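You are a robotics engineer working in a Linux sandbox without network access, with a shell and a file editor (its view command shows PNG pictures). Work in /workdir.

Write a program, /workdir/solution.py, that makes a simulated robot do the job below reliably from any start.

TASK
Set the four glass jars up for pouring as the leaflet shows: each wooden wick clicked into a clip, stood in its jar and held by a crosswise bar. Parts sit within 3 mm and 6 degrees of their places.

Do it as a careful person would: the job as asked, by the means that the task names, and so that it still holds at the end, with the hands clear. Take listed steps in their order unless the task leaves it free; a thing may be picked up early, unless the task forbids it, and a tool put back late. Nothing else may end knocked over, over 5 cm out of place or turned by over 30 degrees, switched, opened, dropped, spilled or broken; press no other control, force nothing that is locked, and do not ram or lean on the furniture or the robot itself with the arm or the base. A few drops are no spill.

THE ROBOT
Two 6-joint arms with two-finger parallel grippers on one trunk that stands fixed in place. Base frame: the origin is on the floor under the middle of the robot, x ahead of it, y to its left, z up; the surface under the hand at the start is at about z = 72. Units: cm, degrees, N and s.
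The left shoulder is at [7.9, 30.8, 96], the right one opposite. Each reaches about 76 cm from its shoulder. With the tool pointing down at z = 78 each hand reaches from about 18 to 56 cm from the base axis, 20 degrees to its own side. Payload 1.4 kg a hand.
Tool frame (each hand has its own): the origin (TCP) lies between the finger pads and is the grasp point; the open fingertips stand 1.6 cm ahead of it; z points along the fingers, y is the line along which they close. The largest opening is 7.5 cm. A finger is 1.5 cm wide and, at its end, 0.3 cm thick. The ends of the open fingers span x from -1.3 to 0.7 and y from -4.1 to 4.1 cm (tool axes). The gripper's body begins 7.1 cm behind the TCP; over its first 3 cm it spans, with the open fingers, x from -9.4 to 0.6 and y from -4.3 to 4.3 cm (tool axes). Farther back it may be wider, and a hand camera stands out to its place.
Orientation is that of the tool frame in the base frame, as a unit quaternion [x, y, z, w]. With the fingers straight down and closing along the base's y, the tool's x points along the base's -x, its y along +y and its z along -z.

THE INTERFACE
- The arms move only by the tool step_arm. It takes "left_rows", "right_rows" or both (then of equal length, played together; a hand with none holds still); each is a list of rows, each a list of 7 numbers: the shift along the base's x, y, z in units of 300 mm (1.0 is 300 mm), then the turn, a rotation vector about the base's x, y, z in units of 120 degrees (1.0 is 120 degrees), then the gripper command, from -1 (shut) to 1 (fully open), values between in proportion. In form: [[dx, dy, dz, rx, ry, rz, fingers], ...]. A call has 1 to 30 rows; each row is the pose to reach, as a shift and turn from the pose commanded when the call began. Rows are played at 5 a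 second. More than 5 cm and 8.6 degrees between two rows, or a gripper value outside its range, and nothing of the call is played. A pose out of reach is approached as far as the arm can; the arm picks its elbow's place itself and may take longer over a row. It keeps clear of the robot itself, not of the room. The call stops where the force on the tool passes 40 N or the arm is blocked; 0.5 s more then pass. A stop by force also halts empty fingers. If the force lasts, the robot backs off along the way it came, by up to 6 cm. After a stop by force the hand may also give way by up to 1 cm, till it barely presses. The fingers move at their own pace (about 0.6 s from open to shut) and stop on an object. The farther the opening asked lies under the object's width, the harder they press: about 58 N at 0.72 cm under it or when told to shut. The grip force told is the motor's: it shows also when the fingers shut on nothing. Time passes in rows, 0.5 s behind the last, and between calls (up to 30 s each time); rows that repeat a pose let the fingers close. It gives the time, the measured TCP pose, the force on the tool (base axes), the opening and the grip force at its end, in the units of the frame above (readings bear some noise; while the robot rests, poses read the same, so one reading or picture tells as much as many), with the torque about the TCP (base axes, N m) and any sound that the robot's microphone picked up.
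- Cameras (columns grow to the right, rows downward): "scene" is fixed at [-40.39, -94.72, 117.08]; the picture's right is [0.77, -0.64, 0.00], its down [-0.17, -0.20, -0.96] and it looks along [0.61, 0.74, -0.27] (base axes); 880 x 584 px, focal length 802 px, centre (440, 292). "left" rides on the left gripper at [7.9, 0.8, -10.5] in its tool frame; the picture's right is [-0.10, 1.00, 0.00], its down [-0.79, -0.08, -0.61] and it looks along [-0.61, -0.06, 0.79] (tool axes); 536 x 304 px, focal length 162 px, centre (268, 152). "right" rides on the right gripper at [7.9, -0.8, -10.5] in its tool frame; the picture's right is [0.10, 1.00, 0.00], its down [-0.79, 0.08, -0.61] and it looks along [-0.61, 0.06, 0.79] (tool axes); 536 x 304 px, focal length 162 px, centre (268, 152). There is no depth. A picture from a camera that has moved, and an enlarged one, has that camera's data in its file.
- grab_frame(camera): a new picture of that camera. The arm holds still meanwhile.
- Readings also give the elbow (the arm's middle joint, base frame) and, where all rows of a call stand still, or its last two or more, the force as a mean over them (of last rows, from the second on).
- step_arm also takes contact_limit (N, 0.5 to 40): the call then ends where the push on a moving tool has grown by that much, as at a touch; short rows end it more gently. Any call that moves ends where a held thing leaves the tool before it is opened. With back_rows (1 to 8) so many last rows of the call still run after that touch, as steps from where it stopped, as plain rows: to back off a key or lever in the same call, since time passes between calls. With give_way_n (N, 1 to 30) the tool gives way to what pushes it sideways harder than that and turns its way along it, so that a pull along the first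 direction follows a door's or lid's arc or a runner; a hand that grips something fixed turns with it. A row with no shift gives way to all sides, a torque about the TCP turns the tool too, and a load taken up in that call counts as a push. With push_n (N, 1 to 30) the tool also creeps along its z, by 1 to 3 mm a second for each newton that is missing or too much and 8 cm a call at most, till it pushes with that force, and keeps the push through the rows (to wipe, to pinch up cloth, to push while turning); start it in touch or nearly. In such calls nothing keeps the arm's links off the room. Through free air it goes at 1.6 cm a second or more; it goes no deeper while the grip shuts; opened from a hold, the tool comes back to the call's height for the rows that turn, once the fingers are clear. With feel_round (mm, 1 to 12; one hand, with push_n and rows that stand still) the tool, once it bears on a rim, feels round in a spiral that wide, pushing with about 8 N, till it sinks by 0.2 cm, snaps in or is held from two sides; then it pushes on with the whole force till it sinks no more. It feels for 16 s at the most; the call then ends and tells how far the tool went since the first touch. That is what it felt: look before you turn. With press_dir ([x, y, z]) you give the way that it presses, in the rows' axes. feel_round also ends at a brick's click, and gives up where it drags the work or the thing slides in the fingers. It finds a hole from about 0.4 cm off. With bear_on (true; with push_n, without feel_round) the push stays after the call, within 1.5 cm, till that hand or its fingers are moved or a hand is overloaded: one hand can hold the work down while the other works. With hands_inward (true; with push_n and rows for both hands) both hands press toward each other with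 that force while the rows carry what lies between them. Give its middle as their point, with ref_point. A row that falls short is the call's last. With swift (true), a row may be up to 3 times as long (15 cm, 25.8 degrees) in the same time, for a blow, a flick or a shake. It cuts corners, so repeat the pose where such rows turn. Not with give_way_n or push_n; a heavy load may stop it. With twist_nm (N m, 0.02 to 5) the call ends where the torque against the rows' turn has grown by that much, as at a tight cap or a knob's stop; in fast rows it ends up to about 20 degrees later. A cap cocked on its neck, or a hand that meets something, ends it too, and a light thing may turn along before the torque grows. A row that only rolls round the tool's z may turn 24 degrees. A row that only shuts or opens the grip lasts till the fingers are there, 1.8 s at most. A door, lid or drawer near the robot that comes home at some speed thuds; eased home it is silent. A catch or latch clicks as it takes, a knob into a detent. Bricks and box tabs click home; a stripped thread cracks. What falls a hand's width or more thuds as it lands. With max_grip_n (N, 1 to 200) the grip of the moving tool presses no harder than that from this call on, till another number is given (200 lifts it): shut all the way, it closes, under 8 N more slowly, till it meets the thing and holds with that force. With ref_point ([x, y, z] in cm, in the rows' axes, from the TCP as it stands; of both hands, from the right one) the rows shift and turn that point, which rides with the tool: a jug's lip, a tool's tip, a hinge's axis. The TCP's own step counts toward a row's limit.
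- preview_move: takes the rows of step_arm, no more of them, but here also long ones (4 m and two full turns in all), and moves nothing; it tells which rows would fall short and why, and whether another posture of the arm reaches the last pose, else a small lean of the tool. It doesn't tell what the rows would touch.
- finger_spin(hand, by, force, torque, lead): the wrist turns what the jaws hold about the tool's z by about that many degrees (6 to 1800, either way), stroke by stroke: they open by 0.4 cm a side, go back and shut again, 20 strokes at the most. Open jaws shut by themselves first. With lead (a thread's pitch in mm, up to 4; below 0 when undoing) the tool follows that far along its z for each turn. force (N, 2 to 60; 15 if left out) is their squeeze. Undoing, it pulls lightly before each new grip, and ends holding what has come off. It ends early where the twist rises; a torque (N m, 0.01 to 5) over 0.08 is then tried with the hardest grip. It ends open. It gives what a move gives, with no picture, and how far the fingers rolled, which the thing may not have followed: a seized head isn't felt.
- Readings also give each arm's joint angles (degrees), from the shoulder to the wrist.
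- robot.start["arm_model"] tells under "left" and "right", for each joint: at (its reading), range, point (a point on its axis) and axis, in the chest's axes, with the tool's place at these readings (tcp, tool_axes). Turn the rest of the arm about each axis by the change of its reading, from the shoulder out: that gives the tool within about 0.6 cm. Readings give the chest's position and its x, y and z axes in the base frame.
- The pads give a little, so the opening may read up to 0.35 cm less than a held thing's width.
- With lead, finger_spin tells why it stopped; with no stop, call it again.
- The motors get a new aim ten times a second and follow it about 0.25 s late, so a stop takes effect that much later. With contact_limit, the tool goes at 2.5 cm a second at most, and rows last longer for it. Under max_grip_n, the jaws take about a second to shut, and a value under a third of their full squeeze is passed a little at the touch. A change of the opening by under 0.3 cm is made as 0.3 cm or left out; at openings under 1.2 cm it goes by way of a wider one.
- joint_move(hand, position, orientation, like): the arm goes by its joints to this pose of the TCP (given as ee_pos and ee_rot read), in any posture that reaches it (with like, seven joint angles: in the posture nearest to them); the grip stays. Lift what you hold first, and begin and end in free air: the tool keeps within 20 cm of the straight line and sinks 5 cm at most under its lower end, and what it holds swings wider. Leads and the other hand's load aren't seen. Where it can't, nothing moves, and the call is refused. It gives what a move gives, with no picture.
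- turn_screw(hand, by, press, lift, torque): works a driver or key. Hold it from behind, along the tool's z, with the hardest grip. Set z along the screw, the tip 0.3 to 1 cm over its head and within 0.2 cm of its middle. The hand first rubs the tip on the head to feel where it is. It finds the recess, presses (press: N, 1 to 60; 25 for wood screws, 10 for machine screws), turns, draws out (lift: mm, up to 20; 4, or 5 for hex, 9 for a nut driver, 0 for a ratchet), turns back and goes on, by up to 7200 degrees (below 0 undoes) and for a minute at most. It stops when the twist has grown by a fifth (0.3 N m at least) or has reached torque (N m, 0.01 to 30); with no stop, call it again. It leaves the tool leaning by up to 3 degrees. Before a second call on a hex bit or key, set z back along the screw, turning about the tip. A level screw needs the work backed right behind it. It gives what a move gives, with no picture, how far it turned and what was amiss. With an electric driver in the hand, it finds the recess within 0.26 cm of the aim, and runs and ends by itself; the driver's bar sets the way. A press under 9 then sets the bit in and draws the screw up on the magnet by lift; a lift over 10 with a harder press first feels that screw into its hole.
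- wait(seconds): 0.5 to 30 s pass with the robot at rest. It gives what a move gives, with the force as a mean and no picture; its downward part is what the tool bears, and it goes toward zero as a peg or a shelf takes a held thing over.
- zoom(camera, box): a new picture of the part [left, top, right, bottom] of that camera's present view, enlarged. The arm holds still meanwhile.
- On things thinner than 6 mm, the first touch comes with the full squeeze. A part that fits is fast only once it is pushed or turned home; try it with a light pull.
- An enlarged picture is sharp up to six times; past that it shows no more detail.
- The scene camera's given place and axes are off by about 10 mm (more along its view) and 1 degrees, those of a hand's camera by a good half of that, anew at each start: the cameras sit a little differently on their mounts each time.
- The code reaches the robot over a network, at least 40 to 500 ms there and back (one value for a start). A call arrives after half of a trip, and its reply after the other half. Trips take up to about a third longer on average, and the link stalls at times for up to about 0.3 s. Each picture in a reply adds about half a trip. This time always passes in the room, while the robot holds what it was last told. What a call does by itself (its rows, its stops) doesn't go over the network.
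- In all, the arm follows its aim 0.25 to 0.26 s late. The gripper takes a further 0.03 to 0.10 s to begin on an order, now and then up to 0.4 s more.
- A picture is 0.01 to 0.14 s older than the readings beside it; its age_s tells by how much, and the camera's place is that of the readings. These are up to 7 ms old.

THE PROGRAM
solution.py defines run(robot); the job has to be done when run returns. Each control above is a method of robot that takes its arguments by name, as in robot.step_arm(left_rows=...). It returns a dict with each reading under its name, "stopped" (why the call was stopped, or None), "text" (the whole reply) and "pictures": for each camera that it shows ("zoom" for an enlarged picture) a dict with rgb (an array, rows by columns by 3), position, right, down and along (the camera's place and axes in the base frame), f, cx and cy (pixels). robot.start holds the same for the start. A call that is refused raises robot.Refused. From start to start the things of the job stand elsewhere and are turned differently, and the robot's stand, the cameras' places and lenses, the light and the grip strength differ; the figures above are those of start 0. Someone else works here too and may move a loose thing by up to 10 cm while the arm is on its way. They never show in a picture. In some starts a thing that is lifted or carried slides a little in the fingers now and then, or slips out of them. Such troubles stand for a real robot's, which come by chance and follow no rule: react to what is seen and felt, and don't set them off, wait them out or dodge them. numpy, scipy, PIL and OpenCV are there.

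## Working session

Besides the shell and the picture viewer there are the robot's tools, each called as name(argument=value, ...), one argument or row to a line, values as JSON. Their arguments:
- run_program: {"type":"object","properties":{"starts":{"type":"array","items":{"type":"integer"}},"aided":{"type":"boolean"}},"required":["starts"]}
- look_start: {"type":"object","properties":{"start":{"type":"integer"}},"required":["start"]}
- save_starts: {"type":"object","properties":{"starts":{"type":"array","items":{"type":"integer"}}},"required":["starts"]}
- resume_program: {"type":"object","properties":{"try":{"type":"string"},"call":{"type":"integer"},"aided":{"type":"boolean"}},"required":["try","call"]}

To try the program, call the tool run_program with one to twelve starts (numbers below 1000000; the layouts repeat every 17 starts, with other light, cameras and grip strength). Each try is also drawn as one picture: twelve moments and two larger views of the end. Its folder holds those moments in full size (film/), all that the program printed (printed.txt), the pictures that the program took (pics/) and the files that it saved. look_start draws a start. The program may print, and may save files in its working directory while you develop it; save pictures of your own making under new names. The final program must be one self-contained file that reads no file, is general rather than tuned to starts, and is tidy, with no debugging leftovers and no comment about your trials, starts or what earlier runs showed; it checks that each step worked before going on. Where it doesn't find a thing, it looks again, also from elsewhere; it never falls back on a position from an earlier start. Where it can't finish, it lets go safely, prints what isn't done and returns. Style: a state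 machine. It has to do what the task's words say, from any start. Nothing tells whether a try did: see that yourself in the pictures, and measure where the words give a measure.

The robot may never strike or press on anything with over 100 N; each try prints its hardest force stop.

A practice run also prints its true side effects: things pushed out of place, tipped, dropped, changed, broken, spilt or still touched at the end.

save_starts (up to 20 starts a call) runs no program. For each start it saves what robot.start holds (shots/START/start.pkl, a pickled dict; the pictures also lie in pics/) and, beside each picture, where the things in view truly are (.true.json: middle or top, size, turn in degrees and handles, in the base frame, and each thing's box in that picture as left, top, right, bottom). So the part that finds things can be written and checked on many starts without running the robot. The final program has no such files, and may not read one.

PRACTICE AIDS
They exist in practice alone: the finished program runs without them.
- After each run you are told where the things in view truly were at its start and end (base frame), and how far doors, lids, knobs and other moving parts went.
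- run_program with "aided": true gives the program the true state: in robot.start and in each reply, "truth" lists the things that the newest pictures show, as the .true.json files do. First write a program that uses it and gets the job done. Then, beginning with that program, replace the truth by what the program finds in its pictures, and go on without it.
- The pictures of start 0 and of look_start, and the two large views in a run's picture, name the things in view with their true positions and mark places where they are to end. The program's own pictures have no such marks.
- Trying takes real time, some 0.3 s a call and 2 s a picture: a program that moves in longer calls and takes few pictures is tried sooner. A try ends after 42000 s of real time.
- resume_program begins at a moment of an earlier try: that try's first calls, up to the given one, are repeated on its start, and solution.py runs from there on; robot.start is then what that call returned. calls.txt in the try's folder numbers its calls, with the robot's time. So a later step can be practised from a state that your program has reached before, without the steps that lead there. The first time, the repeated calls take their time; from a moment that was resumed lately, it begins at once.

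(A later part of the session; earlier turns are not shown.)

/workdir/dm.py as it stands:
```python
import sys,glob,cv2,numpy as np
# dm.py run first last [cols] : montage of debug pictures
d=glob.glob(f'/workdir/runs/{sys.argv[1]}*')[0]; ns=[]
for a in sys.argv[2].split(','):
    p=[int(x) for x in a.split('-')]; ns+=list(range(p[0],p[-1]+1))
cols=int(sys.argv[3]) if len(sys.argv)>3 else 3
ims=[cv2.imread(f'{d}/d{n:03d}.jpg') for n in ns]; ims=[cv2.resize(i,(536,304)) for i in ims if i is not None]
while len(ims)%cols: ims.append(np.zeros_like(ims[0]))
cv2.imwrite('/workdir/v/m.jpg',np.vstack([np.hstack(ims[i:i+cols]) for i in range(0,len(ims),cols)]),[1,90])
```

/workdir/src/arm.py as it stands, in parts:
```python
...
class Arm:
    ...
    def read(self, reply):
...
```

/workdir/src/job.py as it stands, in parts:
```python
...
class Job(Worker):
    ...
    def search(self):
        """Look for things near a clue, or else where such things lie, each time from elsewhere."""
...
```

View /workdir/v/m.jpg

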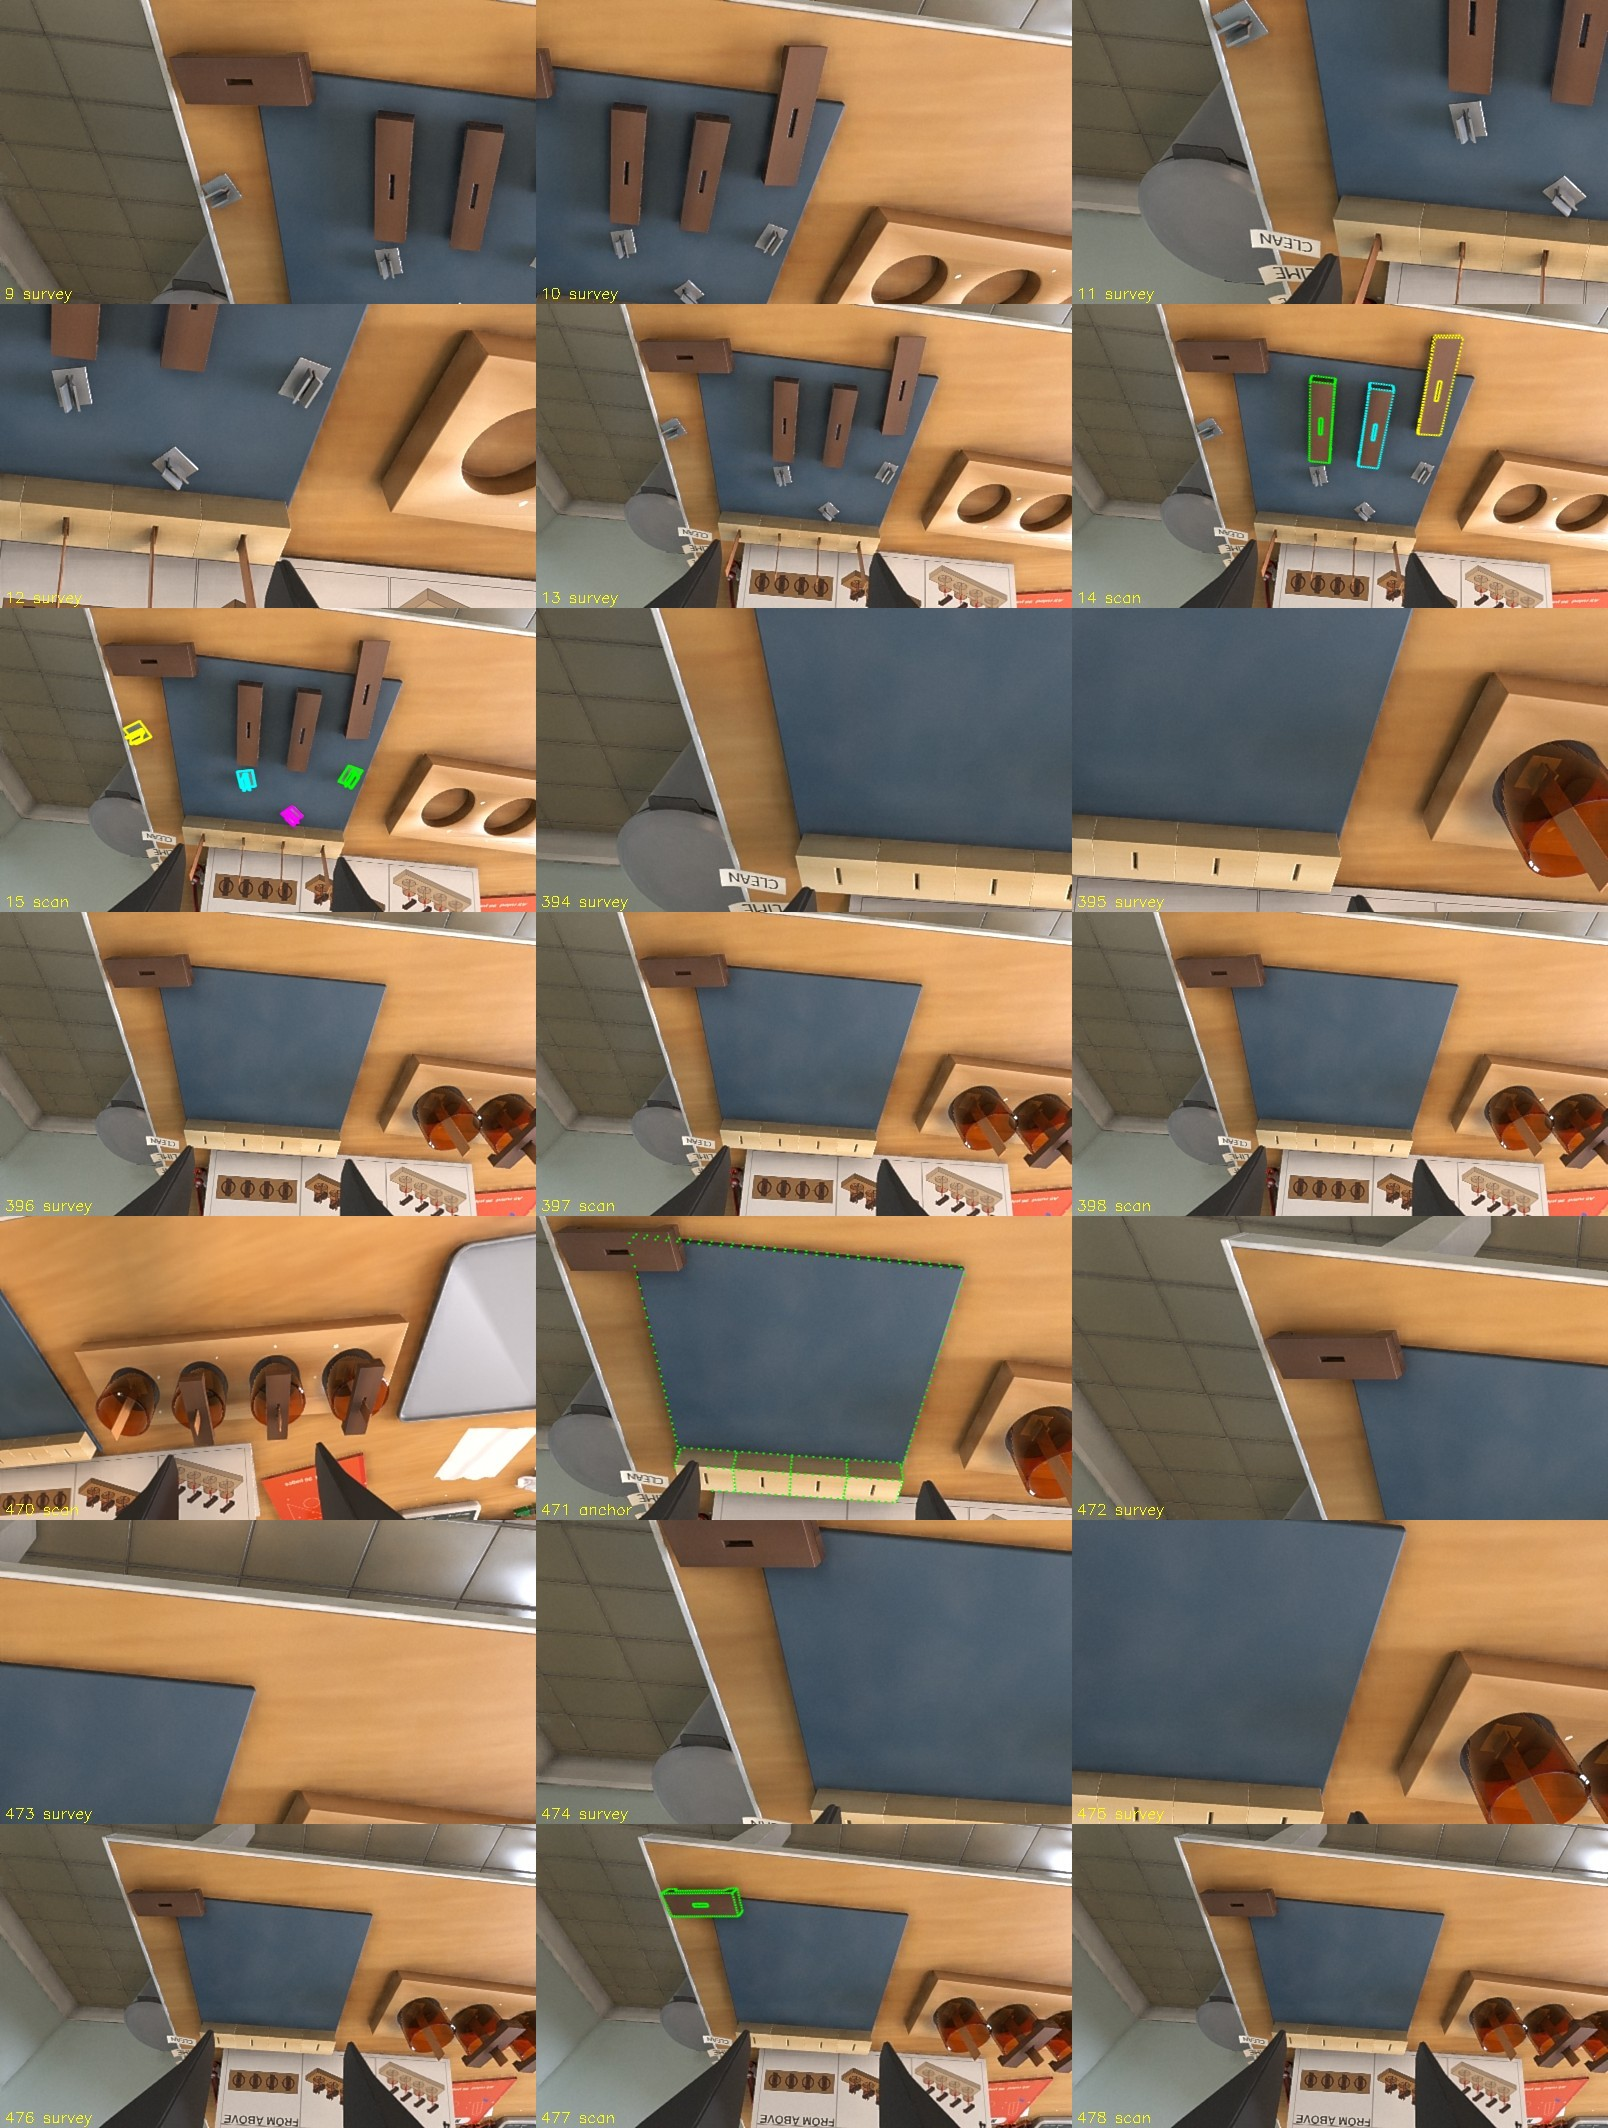

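```bash
cd /workdir && python3 dm.py 030_start49 1-8 3; grep -h "discover" runs/0{28,29,30}_*/dbg.txt | cut -c1-130
```

```text
[1 c5] discover jig 0.78 381 [ 37.22  12.47  72.01   0.57  -1.01 -92.93] [0.45 0.59 0.62 0.78]
[2 c10] discover mat 0.65 230 [ 43.64 -18.74  71.83   1.38   0.48  -1.05] [0.32 0.33 0.43 0.65]
[1 c5] discover jig 0.82 373 [  43.12    7.55   72.06   -1.26    2.28 -100.59] [0.43 0.64 0.65 0.82]
[2 c10] discover mat 0.69 233 [ 51.26 -24.33  71.15   0.99   1.56  -5.6 ] [0.32 0.33 0.49 0.69]
[1 c5] discover jig 0.76 331 [ 43.96  24.61  72.    -1.29  -0.36 -59.71] [0.49 0.6  0.62 0.76]
[2 c10] discover mat 0.61 239 [53.7  -8.16 71.83 -0.23 -0.5   4.33] [0.25 0.28 0.43 0.61]
[1 c5] discover jig 0.71 371 [ 41.31  16.31  72.63  -1.29  -1.4  -96.86] [0.42 0.54 0.55 0.71]
[2 c10] discover mat 0.71 244 [ 50.41 -13.75  72.74  -0.33  -2.65   1.74] [0.43 0.52 0.6  0.71]
[1 c5] discover jig 0.69 376 [ 44.73   8.37  71.92  -0.3    0.23 -78.99] [0.4  0.54 0.59 0.69]
[2 c10] discover mat 0.7 222 [ 54.73 -22.7   73.15   1.03  -3.91  -2.92] [0.2  0.34 0.44 0.7 ]
[1 c5] discover jig 0.81 372 [  43.14    7.57   72.07   -1.26    2.32 -100.49] [0.44 0.63 0.63 0.81]
[2 c10] discover mat 0.69 234 [ 51.29 -24.39  71.17   0.83   1.55  -5.69] [0.3  0.35 0.51 0.69]
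[1 c5] discover jig 0.76 331 [ 43.96  24.61  72.    -1.28  -0.36 -59.71] [0.49 0.6  0.61 0.76]
[2 c10] discover mat 0.6 241 [53.76 -8.19 71.86 -0.43 -0.7   4.21] [0.26 0.3  0.42 0.6 ]
[1 c5] discover jig 0.79 325 [ 49.19  15.5   72.83  -1.3   -2.71 -76.55] [0.55 0.59 0.59 0.79]
[2 c10] discover mat 0.68 236 [ 53.24 -19.81  71.33  -1.16   1.44   2.5 ] [0.36 0.41 0.46 0.68]
[1 c5] discover jig 0.66 369 [ 41.32  16.37  72.66  -1.3   -1.7  -96.89] [0.41 0.51 0.51 0.66]
[2 c10] discover mat 0.72 242 [ 50.41 -13.59  72.71   0.07  -2.51   2.23] [0.49 0.53 0.58 0.72]
[1 c5] discover jig 0.77 328 [ 50.23  11.02  72.52  -0.97  -1.6  -90.57] [0.5  0.58 0.59 0.77]
[2 c10] discover mat 0.64 234 [ 55.23 -19.22  73.17   0.8   -2.85  -3.14] [0.46 0.51 0.52 0.64]
[1 c5] discover jig 0.79 368 [  40.87   26.02   72.09   -0.29   -0.87 -106.58] [0.43 0.61 0.63 0.79]
[2 c10] discover mat 0.67 282 [49.81 -4.73 72.23  0.19  0.02 -1.64] [0.41 0.45 0.51 0.67]
[1 c5] discover jig 0.69 317 [  51.75    7.88   72.67   -0.36   -3.09 -104.97] [0.43 0.44 0.53 0.69]
[2 c10] discover mat 0.71 204 [ 55.89 -25.68  70.56  -1.31   3.35   2.8 ] [0.39 0.48 0.5  0.71]
[1 c5] discover jig 0.81 339 [ 47.85  10.03  71.15   1.45   0.66 -98.77] [0.5  0.56 0.62 0.81]
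[2 c10] discover mat 0.66 215 [ 58.76 -22.17  71.34   2.42  -0.04   1.56] [0.35 0.43 0.44 0.66]
[1 c5] discover jig 0.76 312 [ 51.44  18.79  71.92   0.37  -0.41 -95.13] [0.5  0.53 0.6  0.76]
[2 c10] discover mat 0.54 239 [ 60.42 -13.54  71.02  -0.76   6.1   -0.99] [0.41 0.43 0.43 0.54]
[3 c12] discover mat 0.51 221 [ 62.25 -13.34  71.72   1.97   2.29   3.06] [0.41 0.48 0.51 0.51]
[4 c14] discover mat 0.52 247 [ 60.59 -11.47  71.19   2.79   4.31   2.38] [0.37 0.39 0.51 0.52]
[5 c16] discover mat 0.52 244 [ 62.57 -12.26  71.72   1.47   1.82   2.53] [0.38 0.38 0.42 0.52]
[6 c18] discover mat 0.6 241 [ 60.73 -13.92  71.38   0.98   3.96   0.13] [0.42 0.45 0.53 0.6 ]
[1 c5] discover jig 0.8 341 [  48.31   20.55   71.57   -1.29    1.97 -100.59] [0.6  0.62 0.66 0.8 ]
[2 c10] discover mat 0.68 228 [58.06 -9.67 71.3  -0.17  1.37  0.81] [0.43 0.47 0.53 0.68]
[1 c5] discover jig 0.82 381 [ 37.36  12.43  71.89   0.31  -1.65 -93.13] [0.47 0.62 0.63 0.82]
[2 c10] discover mat 0.67 230 [ 43.78 -18.89  71.76   0.9    0.44  -1.25] [0.27 0.32 0.33 0.67]
```

View /workdir/v/m.jpg

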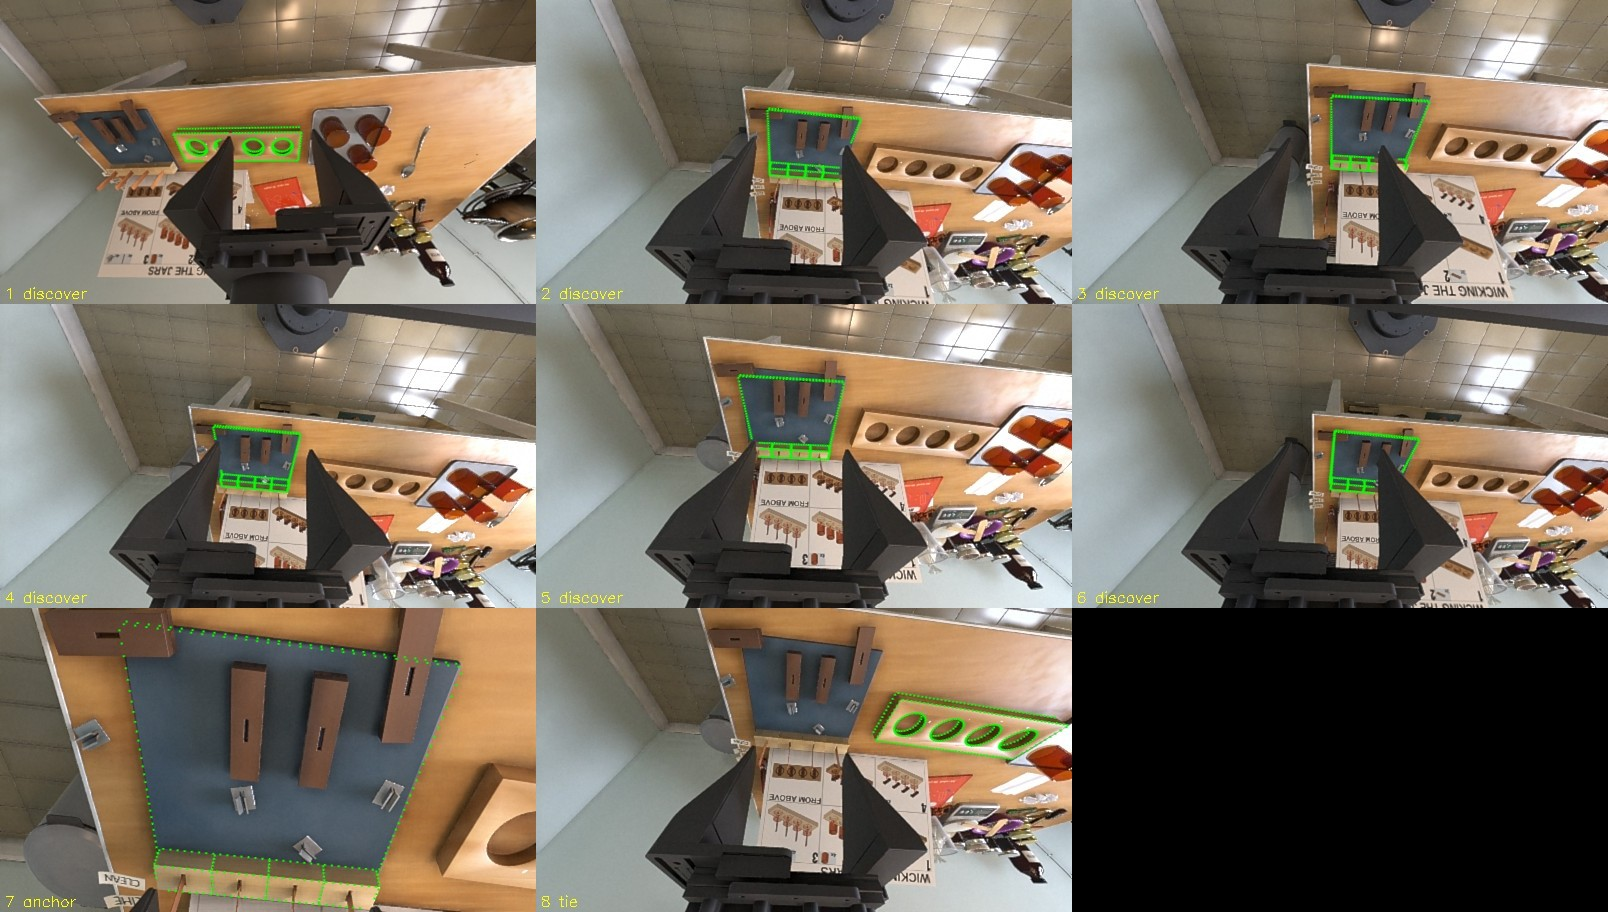

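```bash
cd /workdir && cat > an_slide.py <<'E'
import glob,re,sys,numpy as np
for f in sorted(glob.glob('runs/0[23]*/dbg.txt')):
    n=0; out=[]; L=open(f).read().split('\n'); state=''
    for l in L:
        if '== ' in l: state=l.split('== ')[1].split()[0]
        if 'grasp error' in l: n+=1
        m=re.search(r'load ([a-z ]+) ([\d.]+) \d+ \[([^\]]*)\] in hand \[([^\]]*)\] width ([\d.]+)',l)
        if m:
            d=np.array(m[3].split(),float)
            if np.linalg.norm(d[:3])>0.35 or np.linalg.norm(d[3:])>3 or float(m[2])<0.5: out.append(f'   take {n} {state} {l[:150]}')
        if 'TROUBLE' in l and 'left the tool' in l: out.append(f'   take {n} {state} SLIP {l[:60]}')
    print(f,n); print('\n'.join(out[:7])) if out else 0
E
python3 an_slide.py
```

```text
runs/020_start0/dbg.txt 0
runs/020_start12/dbg.txt 0
runs/021_start0/dbg.txt 11
runs/021_start12/dbg.txt 1
runs/021_start3/dbg.txt 1
runs/021_start7/dbg.txt 2
   take 2 install SLIP [33 c62] TROUBLE the left arm stopped: stopped in row 9 (lef
runs/023_start0/dbg.txt 16
runs/023_start1/dbg.txt 16
runs/023_start10/dbg.txt 17
   take 6 install [130 c246] load clipped wick 0.72 244 [-0.36  0.06  0.45 -0.02 -0.78  0.04] in hand [ 0.18  0.01 -0.79 -0.05 -1.03 -0.1 ] width 0.03
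   take 11 install [302 c611] load clipped wick 0.67 241 [-0.35 -0.03  0.47  0.06  0.67  0.  ] in hand [ 0.18 -0.03 -0.74 -0.1   0.85 -0.01] width 0.03
runs/023_start7/dbg.txt 16
runs/024_start36/dbg.txt 15
runs/024_start37/dbg.txt 15
   take 5 click [100 c182] load wick 0.71 101 [ 0.03  0.14 -0.47 -0.04 -0.04 -0.06] in hand [-0.04  0.04  0.58  0.02 -0.02 -0.  ] width 0.0
   take 12 set_down [519 c1068] load bar 0.75 97 [-0.01  0.03 -0.12  2.92  1.76  0.26] in hand [ 0.28 -0.02  0.61  0.87  6.06 -0.9 ] width 2.08
runs/024_start38/dbg.txt 11
   take 2 deliver [43 c75] load jar 0.44 98 [-0.1   0.1  -0.35  0.62  0.72  0.01] in hand [ 0.15  0.01  0.31 -0.01  1.3  -0.  ] width 5.51
   take 2 install SLIP [43 c76] TROUBLE the left arm stopped: stopped in row 12 (le
runs/024_start39/dbg.txt 14
   take 14 install [360 c723] load bar 0.47 96 [-0.3   0.   -0.02 -0.69  5.07  0.86] in hand [ 0.44  0.02  0.16 -0.05  5.29 -0.51] width 2.11
runs/024_start40/dbg.txt 38
   take 6 deliver [129 c239] load wick 0.6 105 [ 0.91  0.1  -0.65 -0.05 -0.09  0.1 ] in hand [-0.42  0.05  1.31  0.   -0.25 -0.12] width 0.0
   take 6 deliver [131 c241] load wick 0.66 108 [ 0.25  0.04 -0.43  0.07 -0.11  0.06] in hand [-0.45  0.08  1.81 -0.08 -0.37 -0.14] width 0.0
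   take 6 click [134 c245] load wick 0.63 114 [-0.28 -0.34 -0.21  0.07 -0.02 -0.1 ] in hand [ 0.04  0.05  1.8  -0.06 -0.43 -0.04] width 0.0
   take 6 recover [170 c322] load wick 0.61 99 [-0.05 -0.11  0.47  0.14 -0.25  0.2 ] in hand [ 0.33 -0.09 -0.46 -0.06 -0.69 -0.27] width 0.0
   take 10 deliver [304 c543] load wick 0.63 101 [ 0.84  0.09 -0.77 -0.   -0.17  0.48] in hand [-0.5   0.05  1.23 -0.15 -0.37 -0.46] width 0.0
   take 10 recover [308 c550] load wick 0.58 110 [ 0.02  0.29 -0.96 -0.07  0.14 -0.14] in hand [-0.48  0.1   2.24 -0.19 -0.35 -0.33] width 0.0
   take 10 deliver [355 c636] load wick 0.49 104 [ 0.    0.01 -0.   -0.01  0.    0.01] in hand [-0.01  0.    0.79 -0.14 -0.47 -0.26] width 0.0
runs/024_start42/dbg.txt 16
runs/024_start43/dbg.txt 9
   take 4 install SLIP [79 c141] TROUBLE the left arm stopped: stopped in row 9 (le
   take 5 install [211 c293] load clipped wick 0.66 254 [-0.36  0.08  0.4   0.26  0.04  0.05] in hand [ 0.39  0.04 -0.66 -0.26  0.25 -0.08] width 0.02
   take 5 install [217 c309] load clipped wick 0.63 259 [ 0.39 -0.07 -0.37 -0.7  -0.08 -0.54] in hand [ 0.3   0.02 -0.13  0.62  0.1  -0.06] width 0.02
   take 6 deliver [231 c337] load wick 0.68 115 [ 0.09  0.   -1.13 -0.04  0.14  0.03] in hand [ 0.69  0.06  1.23  0.05 -0.1  -0.08] width 0.02
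   take 6 click [234 c341] load wick 0.74 106 [ 0.21 -0.08  0.73  0.02 -0.27  0.25] in hand [ 0.1  -0.03  0.76 -0.1  -0.38 -0.28] width 0.02
   take 7 install [265 c405] load clipped wick 0.67 249 [-0.33  0.07  0.49  0.08  0.37 -0.02] in hand [ 0.28  0.02 -0.38 -0.13  0.6  -0.14] width 0.02
runs/024_start45/dbg.txt 14
   take 8 install [177 c337] load clipped wick 0.66 251 [ 0.27  0.02 -0.37  0.15 -0.32  0.08] in hand [-0.07  0.04  0.4  -0.35 -0.15 -0.09] width 0.01
runs/025_start0/dbg.txt 0
runs/026_start43/dbg.txt 0
runs/027_start38/dbg.txt 0
runs/028_start37/dbg.txt 14
runs/028_start38/dbg.txt 15
runs/028_start40/dbg.txt 11
   take 6 deliver [132 c244] load wick 0.6 120 [ 0.09 -0.04 -1.48 -0.08 -0.28  0.15] in hand [ 0.71 -0.04  1.8   0.01 -0.81 -0.18] width 0.0
   take 6 click [137 c250] load wick 0.47 120 [-0.01  0.03  0.    0.13  0.12 -0.02] in hand [ 0.63 -0.02  1.82 -0.06 -1.04 -0.11] width 0.0
   take 6 recover [173 c335] load wick 0.33 109 [-0.22  0.15  0.01  0.2   0.29 -0.14] in hand [ 1.    0.12 -0.19 -0.31 -1.05  0.17] width 0.0
   take 7 deliver [205 c372] load wick 0.63 110 [ 0.09 -0.03 -0.98 -0.09 -0.28  0.24] in hand [ 0.28 -0.04  1.08  0.02  0.04 -0.26] width 0.03
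   take 7 recover [239 c456] load wick 0.69 104 [ 0.03 -0.02  0.5  -0.16 -0.25 -0.02] in hand [-0.18  0.01  1.02 -0.03 -0.51 -0.06] width 0.03
   take 9 deliver [295 c569] load wick 0.55 130 [ 0.03 -0.07 -1.99 -0.23 -0.04  0.43] in hand [ 0.75 -0.06  2.21  0.08 -0.23 -0.48] width 0.0
   take 9 click [300 c575] load wick 0.47 130 [-0.01 -0.05 -0.01 -0.22 -0.   -0.3 ] in hand [ 0.8  -0.08  2.2   0.27 -0.01 -0.31] width 0.0
runs/028_start43/dbg.txt 48
   take 5 deliver [96 c177] load wick 0.67 130 [-0.07 -0.02 -1.52  0.17  0.22  0.37] in hand [ 1.33  0.02  1.63 -0.35  0.37 -0.21] width 0.02
   take 5 click [101 c183] load wick 0.47 120 [-0.01 -0.02  0.51 -0.26  0.25 -0.41] in hand [ 1.06  0.    1.21  0.13  0.42 -0.05] width 0.0
   take 5 recover [126 c245] load wick 0.44 110 [-0.15 -0.16  0.02 -0.55  0.57 -0.03] in hand [ 1.21 -0.15 -0.57  0.79  0.38 -0.48] width 0.0
   take 6 deliver [221 c375] load wick 0.34 93 [ 0.06  0.04  0.02  0.3  -0.16  0.02] in hand [-0.22  0.04  0.05 -0.29 -1.09  0.03] width 0.0
   take 6 deliver [223 c377] load wick 0.31 93 [ 0.05  0.03  0.02  0.22 -0.15  0.02] in hand [-0.21  0.03  0.05 -0.22 -1.08  0.02] width 0.0
   take 6 recover [224 c380] load wick 0.37 118 [ 0.11 -0.11 -1.99 -0.07 -0.31  0.03] in hand [ 0.15 -0.27  2.01  0.06 -1.23 -0.07] width 0.0
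   take 7 deliver [251 c421] load wick 0.61 121 [ 0.03  0.08 -0.52 -0.89 -0.14 -0.36] in hand [0.85 0.15 1.32 0.97 0.97 0.06] width 0.0
runs/029_start36/dbg.txt 0
runs/029_start38/dbg.txt 0
runs/029_start40/dbg.txt 0
runs/029_start42/dbg.txt 0
runs/029_start43/dbg.txt 0
runs/029_start7/dbg.txt 0
runs/030_start46/dbg.txt 14
runs/030_start47/dbg.txt 15
   take 3 deliver [62 c107] load jar 0.34 91 [-0.4  -0.27  0.21 -0.64  1.16  0.  ] in hand [ 0.29  0.05 -0.31 -0.24  2.    0.08] width 5.45
   take 3 install [64 c110] load jar 0.37 90 [-0.44  0.07  0.35 -0.36 -0.91 -0.05] in hand [ 0.25 -0.01 -0.4   0.13 -0.27 -0.05] width 5.45
   take 3 recover [70 c135] load jar 0.37 110 [-0.   -0.13 -2.57 -1.33 -1.13 -0.06] in hand [ 0.85 -0.15  2.43  0.93 -0.74 -0.33] width 5.45
   take 3 deliver [71 c136] load jar 0.35 108 [-0.14 -0.11 -2.6  -1.17 -0.17 -0.04] in hand [ 0.99 -0.17  2.41  1.02  0.22 -0.37] width 5.45
   take 3 install [73 c139] load jar 0.39 105 [-0.24  0.1  -1.98  0.48  1.46 -0.  ] in hand [ 0.86  0.05  1.8  -0.06  2.23  0.01] width 5.45
   take 3 install [78 c155] load jar 0.34 99 [-0.28 -0.03 -0.75 -0.19  0.97 -0.01] in hand [ 0.44 -0.09  0.63  0.41  1.58 -0.16] width 5.45
   take 3 recover [79 c158] load jar 0.34 94 [-0.94  0.23  0.02  1.96  8.08 -0.03] in hand [ 0.78 -0.03 -0.35  0.22  9.01 -0.1 ] width 5.45
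runs/030_start48/dbg.txt 17
   take 2 install SLIP [41 c74] TROUBLE the left arm stopped in row 10 (left hand):
runs/030_start49/dbg.txt 19
runs/030_start50/dbg.txt 16
runs/030_start54/dbg.txt 15
```

```bash
cd /workdir && sed -n '270,420p' runs/030_start47/dbg.txt | grep -vE "flatten|trim" | cut -c1-210
```

```text
[89 c179] travel left [36.7   7.59 92.93  0.   -9.95  0.  ] height 87.45 q [37. 22. 87. 58. 95. 35.]
[89 c180]   miss [ 0.03 -0.39  0.1  -0.42 -0.19 -0.15] [ 1. -1. -1.  1.  1.  1.] [ 0.08 -0.13  0.22] [0.6 0.5 0. ]
[90 c181] anchor left jig 0.66 344 [-0.04 -0.    0.27  0.11  0.87  0.03] fix [ 0.27  1.58 -0.51  4.01  1.08  0.9 ]
[91 c182] find jar 0.2 68 [-1.16 -0.26 -0.08  0.04  0.57  0.  ] at [ 50.14  11.24  72.95   0.04   0.57 -15.23]
[96 c187] survey centre [39.11  8.66 72.  ]
[96 c187] scan jar 0.6 [49.82  3.44 72.32 -0.43 -1.24  0.01]
[96 c187] scan jar 0.57 [48.82 -5.73 70.95 -0.61  0.11 -0.  ]
[96 c187] scan jar 0.61 [35.59 11.99 74.63 38.3  42.62 48.06]
[97 c187] == resume 263.9
[97 c187] == choose 263.9
[97 c187] chosen 1 left jar 1.49 [57.22 43.61 72.52  0.57 -0.13 -0.  ] lean 20.0
[97 c187] == fetch 263.9
[97 c187] travel left [ 57.2   43.51  82.52   7.24 -18.53  19.82] height 84.02 q [-13.  49.  71.  35.  92.   5.]
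[97 c188]   miss [-0.09 -0.5   0.12 -0.24  0.2   0.14] [-1.  1.  1. -1.  1. -1.] [0.12 0.16 0.4 ] [-1.6  0.4  0.2]
[98 c189] find jar 0.8 132 [-0.45  2.19  0.42  0.24 -0.66 -0.01] at [56.77 45.8  72.94  0.81 -0.79 -0.01]
[98 c190]   miss [-0.21  0.45 -0.   -0.35 -0.23  0.41] [-1. -1.  1. -1. -1. -1.] [ 0.02  0.1  -0.35] [ 2.2  1.2 -1. ]
[99 c191] find jar 0.78 132 [ 0.02  0.14  0.11  0.05  0.06 -0.  ] at [56.65 45.8  72.51  0.05  0.06 -0.  ]
[99 c192]   miss [-0.01 -0.48  0.4  -0.23  0.07  0.05] [ 1.  1.  1. -1.  1. -1.] [0.   0.02 0.24] [-7.3 -1.9 -0.5]
[100 c193] find jar 0.8 132 [-0.02  0.1  -0.03 -0.12  0.63  0.  ] at [56.63 45.9  72.48 -0.07  0.69 -0.  ]
[100 c193] steer 0.09 [-0.02 -0.08]
[100 c193] grasp error [-0.03 -0.09  0.28  0.24 -0.93  0.08]
[100 c195]   miss [-0.08  0.58  0.36  0.26  0.02  0.11] [ 0. -1. -1.  1.  0.  0.] [-0.46 -0.06 -0.73] [-0.1 -0.5 -1.3]
[100 c195] == deliver 290.1
[101 c196] load jar 0.79 92 [-0.02  0.02 -0.01  0.21  0.11 -0.01] in hand [ 0.13  0.02  0.25 -0.22  0.98  0.08] width 5.52
[101 c196] seating 0.0
[101 c196] == install 290.1
[101 c196] travel left [ 51.25  11.51  82.21  -5.6  -19.74 -15.13] height 83.26 q [24. 40. 86. 27. 93.  7.]
[101 c197]   miss [0.1  0.32 0.1  0.28 0.22 0.48] [ 1.  1.  1. -1.  1.  1.] [-0.24  0.05 -0.35] [-0.7 -0.9 -1.9]
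[102 c198] anchor left jig 0.66 314 [-0.4  -0.18  0.07  0.32 -1.13 -0.18] fix [ 0.23  1.58 -0.76  5.75  0.11  1.25]
[103 c199] load jar 0.75 91 [-0.02 -0.    0.01 -0.11  0.11  0.  ] in hand [ 0.14  0.02  0.24 -0.1   1.06  0.04] width 5.52
[103 c200]   miss [ 0.09  0.15  0.24 -0.11  0.02  0.11] [-1.  1. -1. -1. -1. -1.] [-0.16 -0.02 -0.23] [-0.3 -0.9 -1.8]
[104 c201] anchor left jig 0.63 292 [-0.02 -0.02  0.    0.03 -0.06  0.01] fix [-0.17  1.4  -0.69  4.82  0.74  0.79]
[104 c201] steer 0.38 [-0.38  0.05]
[105 c204] anchor left jig 0.64 306 [ 0.02  0.04 -0.03 -0.09  0.    0.02] fix [-0.2   1.38 -0.69  4.78  0.79  0.77]
[105 c204] steer 0.05 [ 0.05 -0.01]
[105 c205] entered [-0.08 -0.    1.22  0.06  0.29  0.18]
[105 c206]   miss [ 0.01 -0.08 -0.24  0.32  0.03 -0.13] [ 0.  1.  1. -1.  0. -1.] [ 0.04 -0.01  0.15] [-2.3  0.7 -0.8]
[106 c207] anchor left jig 0.63 278 [ 0.01 -0.    0.07  0.02 -0.03  0.05] fix [-0.17  1.42 -0.72  4.75  0.72  0.82]
[107 c208] load jar 0.81 37 [-0.02  0.01  0.01  0.07 -0.1  -0.  ] in hand [ 0.16  0.02  0.23 -0.18  0.98  0.07] width 5.52
[107 c208] seated [ 0.04  0.   -0.02  0.15 -0.16 -0.07] [-2.3  0.7 -0.8]
[107 c211]   miss [-0.   -0.02 -0.45 -0.   -0.   -0.01] [ 0. -1. -1.  1.  0.  0.] [ 0.23 -0.1   0.26] [ 2.8 -0.4 -0.2]
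[107 c211] == inspect 315.7
[108 c212] anchor left jig 0.63 350 [ 0.02 -0.01 -0.02  0.21  0.46  0.04] fix [-0.16  1.42 -0.65  4.74  0.78  0.86]
[109 c213] find jar 0.81 78 [-0.17  0.06 -0.05  0.34  1.37  0.  ] at [ 51.21  11.55  73.     0.46   1.15 -35.25]
[109 c213] RESULT jar 1 [-0.08  0.05 -0.03] 1.24 0 True
[109 c213] == choose 315.7
[109 c213] == search 315.7
[109 c213] travel left [48.69 36.2  95.67  0.   -9.95  0.  ] height 83.56 q [-6. 32. 67. 66. 88. -7.]
[109 c214]   miss [-0.36 -0.47  0.16 -0.41 -0.03 -0.03] [-1.  1. -1.  1. -1. -1.] [0.08 0.27 0.27] [-2.7  0.5 -2. ]
[110 c215] anchor left jig 0.66 357 [-0.77 -1.15  0.74 -0.28 -0.13  0.56] fix [-0.15  1.41 -0.66  5.24  0.81  0.89]
[115 c220] survey centre [52.32 37.27 72.  ]
[116 c220] == resume 319.8
[116 c220] == choose 319.8
[116 c220] chosen 0 left jar 9.6 [35.59 11.99 74.63 38.3  42.62 48.06] lean 89.0
[116 c220] == fetch 319.8
[116 c220] travel left [ 39.69   8.31  80.35   0.48   0.62 -41.95] height 80.35 q [ 33.  44.  84.  48.  89. -10.]
[116 c221]   miss [ 0.36  0.17 -0.41  0.38  0.    0.02] [ 1.  1. -1.  1.  1. -1.] [-0.11 -0.24  0.05] [ 0.5 -0.2 -1.1]
[117 c222] find jar 0.64 163 [-1.23 -1.25  0.08  0.73  0.82  1.02] at [34.36 10.75 74.71 37.53 43.29 49.08]
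[117 c223]   miss [-0.09 -0.18 -0.2   0.11 -0.06 -0.11] [ 1.  1. -1.  1.  1.  1.] [ 0.13 -0.03  0.2 ] [-1.8  0.7  0. ]
[118 c224] find jar 0.61 161 [-0.19 -0.14 -0.01  0.08  0.09 -0.11] at [34.17 10.6  74.7  37.61 43.21 48.97]
[118 c225]   miss [ 0.01 -0.43 -0.    0.15  0.46  0.31] [ 1.  1.  1. -1.  1.  1.] [0.13 0.03 0.3 ] [0.  0.5 2. ]
[119 c226] find jar 0.65 164 [ 0.03 -0.15 -0.   -0.08 -0.09 -0.16] at [34.2  10.46 74.7  37.73 43.11 48.81]
[119 c226] steer 0.22 [0.12 0.19]
[120 c230] find jar 0.64 164 [-0.04 -0.02  0.04  0.02  0.02 -0.07] at [34.15 10.44 74.74 37.78 43.06 48.74]
[120 c230] steer 0.17 [0.11 0.13]
[120 c230] grasp error [ 0.11  0.13  0.31  0.43 -0.55  0.29]
[120 c232] REPLY step_arm stopped in row 8 (left hand): the held thing left the tool; the commanded pose is now the measured one ['stopped in row 8 (left hand): the held thing left the tool; the commanded pose 
[120 c232] TROUBLE the left arm stopped in row 8 (left hand): the held thing left the tool; the commanded pose is now the measured one
[120 c232] == recover 344.7
[120 c235]   miss [-0.02  0.28 -0.61  0.2   0.06 -0.07] [ 0. -1. -1.  1.  0.  0.] [ 0.17 -0.08  0.05] [ 2.  -1.6  0.5]
[120 c235] == resume 350.9
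[120 c235] == search 350.9
[120 c235] travel left [37.71  8.18 93.03  0.    0.    0.  ] height 87.05 q [31. 32. 75. 68. 89. 29.]
[120 c236]   miss [ 0.13 -0.24 -0.18  0.13 -0.22 -0.6 ] [-1. -1.  1.  1. -1.  1.] [-0.05 -0.1   0.24] [-2.6  1.1 -1.8]
[121 c237] anchor left jig 0.66 309 [ 1.37  0.95  0.22 -0.19  0.65 -0.68] fix [-0.92  0.26  0.08  5.13  0.65  1.5 ]
[126 c242] survey centre [36.44  9.24 72.  ]
[126 c242] scan jar 0.6 [50.48  3.29 71.41  0.87  0.18  0.  ]
[126 c242] scan jar 0.58 [37.36 10.87 74.73 37.28 43.5  49.41]
[127 c242] == resume 354.0
[127 c242] == choose 354.0
[127 c242] chosen 0 left jar 7.3 [37.36 10.87 74.73 37.28 43.5  49.41] lean 89.0
[127 c242] == fetch 354.0
[127 c242] travel left [ 41.54   7.28  80.35   1.16   1.37 -40.59] height 80.35 q [35. 48. 77. 51. 90. -6.]
[127 c243]   miss [-0.1   0.78 -0.16 -0.11 -0.16  0.64] [ 1.  1. -1. -1.  1. -1.] [-0.08  0.03 -0.5 ] [ 2.1 -1.4 -1.3]
[128 c244] find jar 0.6 162 [ 0.02 -0.44  0.18  0.37  0.43  0.18] at [37.38 10.43 74.91 37.13 43.61 49.59]
[128 c245]   miss [-0.07  0.03 -0.11  0.01  0.01  0.08] [ 1.  1. -1.  1.  1.  0.] [0.07 0.01 0.02] [-1.6  1.4  0.4]
[129 c246] find jar 0.61 161 [-0.1  -0.02  0.01  0.19  0.23 -0.05] at [37.28 10.41 74.92 37.17 43.57 49.53]
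[129 c247]   miss [-0.18 -0.85 -0.67  1.37  0.24  0.12] [ 1.  1.  1. -1.  0.  0.] [0.24 0.07 0.9 ] [ 1.4 -0.6  1.8]
[130 c248] find jar 0.61 165 [ 0.13 -0.06 -0.05 -0.09 -0.1  -0.07] at [37.41 10.35 74.87 37.22 43.53 49.47]
[130 c248] steer 0.18 [0.11 0.14]
[130 c248] grasp error [ 0.11  0.14  0.94  0.2  -0.17  0.36]
[130 c250]   miss [-0.1   0.59  0.35 -0.94  0.18 -0.04] [ 0. -1. -1.  1.  0.  0.] [ 0.09  0.09 -0.59] [ 2.2 -0.9 -2.2]
[130 c250] == deliver 378.8
[131 c251] load jar 0.6 144 [-0.53  0.01 -0.48 -2.76 -3.12  3.03] in hand [ 0.35 -0.34  1.43  0.25 -4.08 -3.13] width 5.59
[131 c251] seating inf
[131 c251] relaying 0.34
[131 c251] == set_down 378.8
[131 c251] travel left [ 58.58  35.21  83.03  24.32 -41.4   24.3 ] height 86.48 q [  3.  37. 114. -29. 117.  15.]
[131 c252]   miss [ 0.13  0.73  0.33  1.55 -0.36  0.08] [-1.  1.  1. -1.  1.  1.] [-0.77 -0.18 -1.29] [ 0.1  0.  -1.1]
[132 c253] anchor left jig 0.05 18 [ 0.67 -0.44 -0.83 -1.22 -0.15 -1.3 ] fix [0.45 1.21 0.3  5.61 0.13 0.85]
[133 c254] anchor left mat 0.0 0 [ 0. -0. -0.  0.  0. -0.] fix [0.45 1.21 0.3  5.61 0.13 0.85]
[134 c255] load jar 0.65 142 [ 0.06  0.03 -0.03  0.16 -0.34  0.02] in hand [ 0.33 -0.35  1.5   0.23 -4.45 -3.17] width 5.59
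[134 c256]   miss [-0.01 -0.35 -0.85 -0.85  0.78 -0.09] [-1.  1. -1. -1.  1.  0.] [0.78 0.18 1.09] [ 0.6 -0.1  0.7]
[135 c257] anchor left jig 0.12 39 [-2.02 -2.31  0.26  0.07 -0.35 -5.75] fix [0.45 1.21 0.3  5.61 0.13 0.85]
[136 c258] anchor left mat 0.0 0 [ 0. -0. -0. -0.  0. -0.] fix [0.45 1.21 0.3  5.61 0.13 0.85]
[136 c258] steer 0.42 [0.34 0.25]
[137 c260] anchor left jig 0.04 9 [-0.62 -0.85  0.22  0.12 -0.27  5.42] fix [0.45 1.21 0.3  5.61 0.13 0.85]
[138 c261] anchor left mat 0.0 0 [ 0. -0. -0. -0. -0. -0.] fix [0.45 1.21 0.3  5.61 0.13 0.85]
[139 c262] load jar 0.32 147 [-0.33  0.17  0.06  1.19  2.99 -1.08] in hand [ 0.39 -0.04  1.3  -0.   -2.48 -0.41] width 5.47
[139 c262] landed [ 1.49  0.48  1.08  0.76 -3.27  1.19] [-6.9  0.1  9.1]
[139 c262] TROUBLE the jar does not come down on the table
[139 c262] == recover 394.6
[139 c264]   miss [ 0.04  0.47  0.13  1.06 -0.02  0.06] [ 0. -1. -1.  1.  0.  0.] [-0.44 -0.03 -0.82] [-0.2 -0.6 -1.9]
[140 c265] load jar 0.34 146 [-0.38  0.15  0.09  1.12  2.92 -1.02] in hand [ 0.41 -0.03  1.24 -0.04 -2.53 -0.51] width 5.47
[140 c265] == resume 400.5
[140 c265] == deliver 400.5
[141 c266] load jar 0.33 147 [-0.36  0.14  0.08  1.11  2.73 -0.97] in hand [ 0.41 -0.05  1.26 -0.03 -2.68 -0.63] width 5.47
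[141 c266] seating inf
[141 c266] relaying 0.4
[141 c266] == set_down 400.5
[141 c266] travel left [ 48.46  45.84  83.05  45.04 -16.03  64.28] height 83.05 q [ -6.  30. 119.  -8. 139.  45.]
[141 c267]   miss [-0.06  0.39 -0.11  0.4  -1.44 -0.52] [-1. -1.  1.  1.  1.  1.] [-0.01 -0.28 -0.5 ] [ 1.1  0.7 -1.1]
[142 c268] anchor left jig 0.0 0 [-0.  0. -0. -0.  0.  0.] fix [0.45 1.21 0.3  5.61 0.13 0.85]
[143 c269] anchor left mat 0.0 0 [ 0. -0. -0.  0.  0.  0.] fix [0.45 1.21 0.3  5.61 0.13 0.85]
[144 c270] load jar 0.4 147 [-0.39 -0.07  0.08 -0.61  2.87 -1.16] in hand [ 0.4  -0.01  1.29 -0.07 -2.86 -0.46] width 5.47
[144 c271]   miss [ 0.09 -0.22 -0.08  0.07  0.54 -0.12] [ 1.  1.  1. -1.  1.  1.] [0.03 0.06 0.26] [-2.7 -0.4  0.3]
[145 c272] anchor left jig 0.0 0 [-0.  0. -0. -0. -0. -0.] fix [0.45 1.21 0.3  5.61 0.13 0.85]
[146 c273] anchor left mat 0.0 0 [ 0. -0. -0.  0. -0.  0.] fix [0.45 1.21 0.3  5.61 0.13 0.85]
[146 c273] steer 0.36 [-0.35  0.08]
[147 c275] anchor left jig 0.0 0 [-0.  0.  0.  0. -0. -0.] fix [0.45 1.21 0.3  5.61 0.13 0.85]
[148 c276] anchor left mat 0.0 0 [ 0. -0. -0.  0.  0.  0.] fix [0.45 1.21 0.3  5.61 0.13 0.85]
[149 c277] load jar 0.4 143 [-0.28  0.01  0.49  0.19  2.81 -1.46] in hand [-0.02 -0.06  1.17  0.16 -3.71 -0.09] width 5.47
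[149 c277] landed [ 0.05  0.39  0.42  1.2  -0.2   0.61] [-6.6 -0.1  9.2]
[149 c277] grounded [0.63 1.58]
[149 c278]   miss [-0.12  0.06  0.1   0.3  -0.45  0.22] [ 1. -1.  1.  1. -1.  1.] [-0.14 -0.03 -0.21] [ 0.   0.  -2.1]
[150 c279] anchor left jig 0.0 0 [ 0.  0. -0. -0. -0. -0.] fix [0.45 1.21 0.3  5.61 0.13 0.85]
[151 c280] anchor left mat 0.0 0 [ 0. -0. -0. -0.  0.  0.] fix [0.45 1.21 0.3  5.61 0.13 0.85]
[151 c280] steer 0.32 [-0.3  -0.09]
[152 c282] anchor left jig 0.0 0 [ 0.  0.  0. -0. -0. -0.] fix [0.45 1.21 0.3  5.61 0.13 0.85]
[153 c283] anchor left mat 0.0 0 [ 0. -0. -0. -0.  0.  0.] fix [0.45 1.21 0.3  5.61 0.13 0.85]
[154 c284] load jar 0.37 147 [-0.66 -0.34  0.73 -0.45  3.45 -1.52] in hand [-0.28  0.04  1.97 -0.06 -2.87  0.28] width 5.47
[154 c284] landed [-0.35 -0.01 -0.14 -0.43  0.62  0.17] [-6.6 -0.5  7.7]
[154 c284] grounded [-0.52 -0.37]
[154 c287]   miss [-0.04 -0.5   0.08 -0.54 -0.54  0.01] [ 1. -1.  1.  1.  1.  1.] [ 0.3 -0.1  0.3] [-1.5  1.   1.2]
[154 c288]   miss [ 0.01 -0.69  0.39 -0.36 -0.   -0.02] [ 0. -1. -1.  1.  0.  0.] [-0.   -0.    0.32] [-4.4  0.7  1.2]
[155 c289] find jar 0.29 119 [ 0.78  2.33 -0.07 -1.69 -0.57  0.02] at [ 48.24  46.28  72.5   -2.05  -0.1  160.24]
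```

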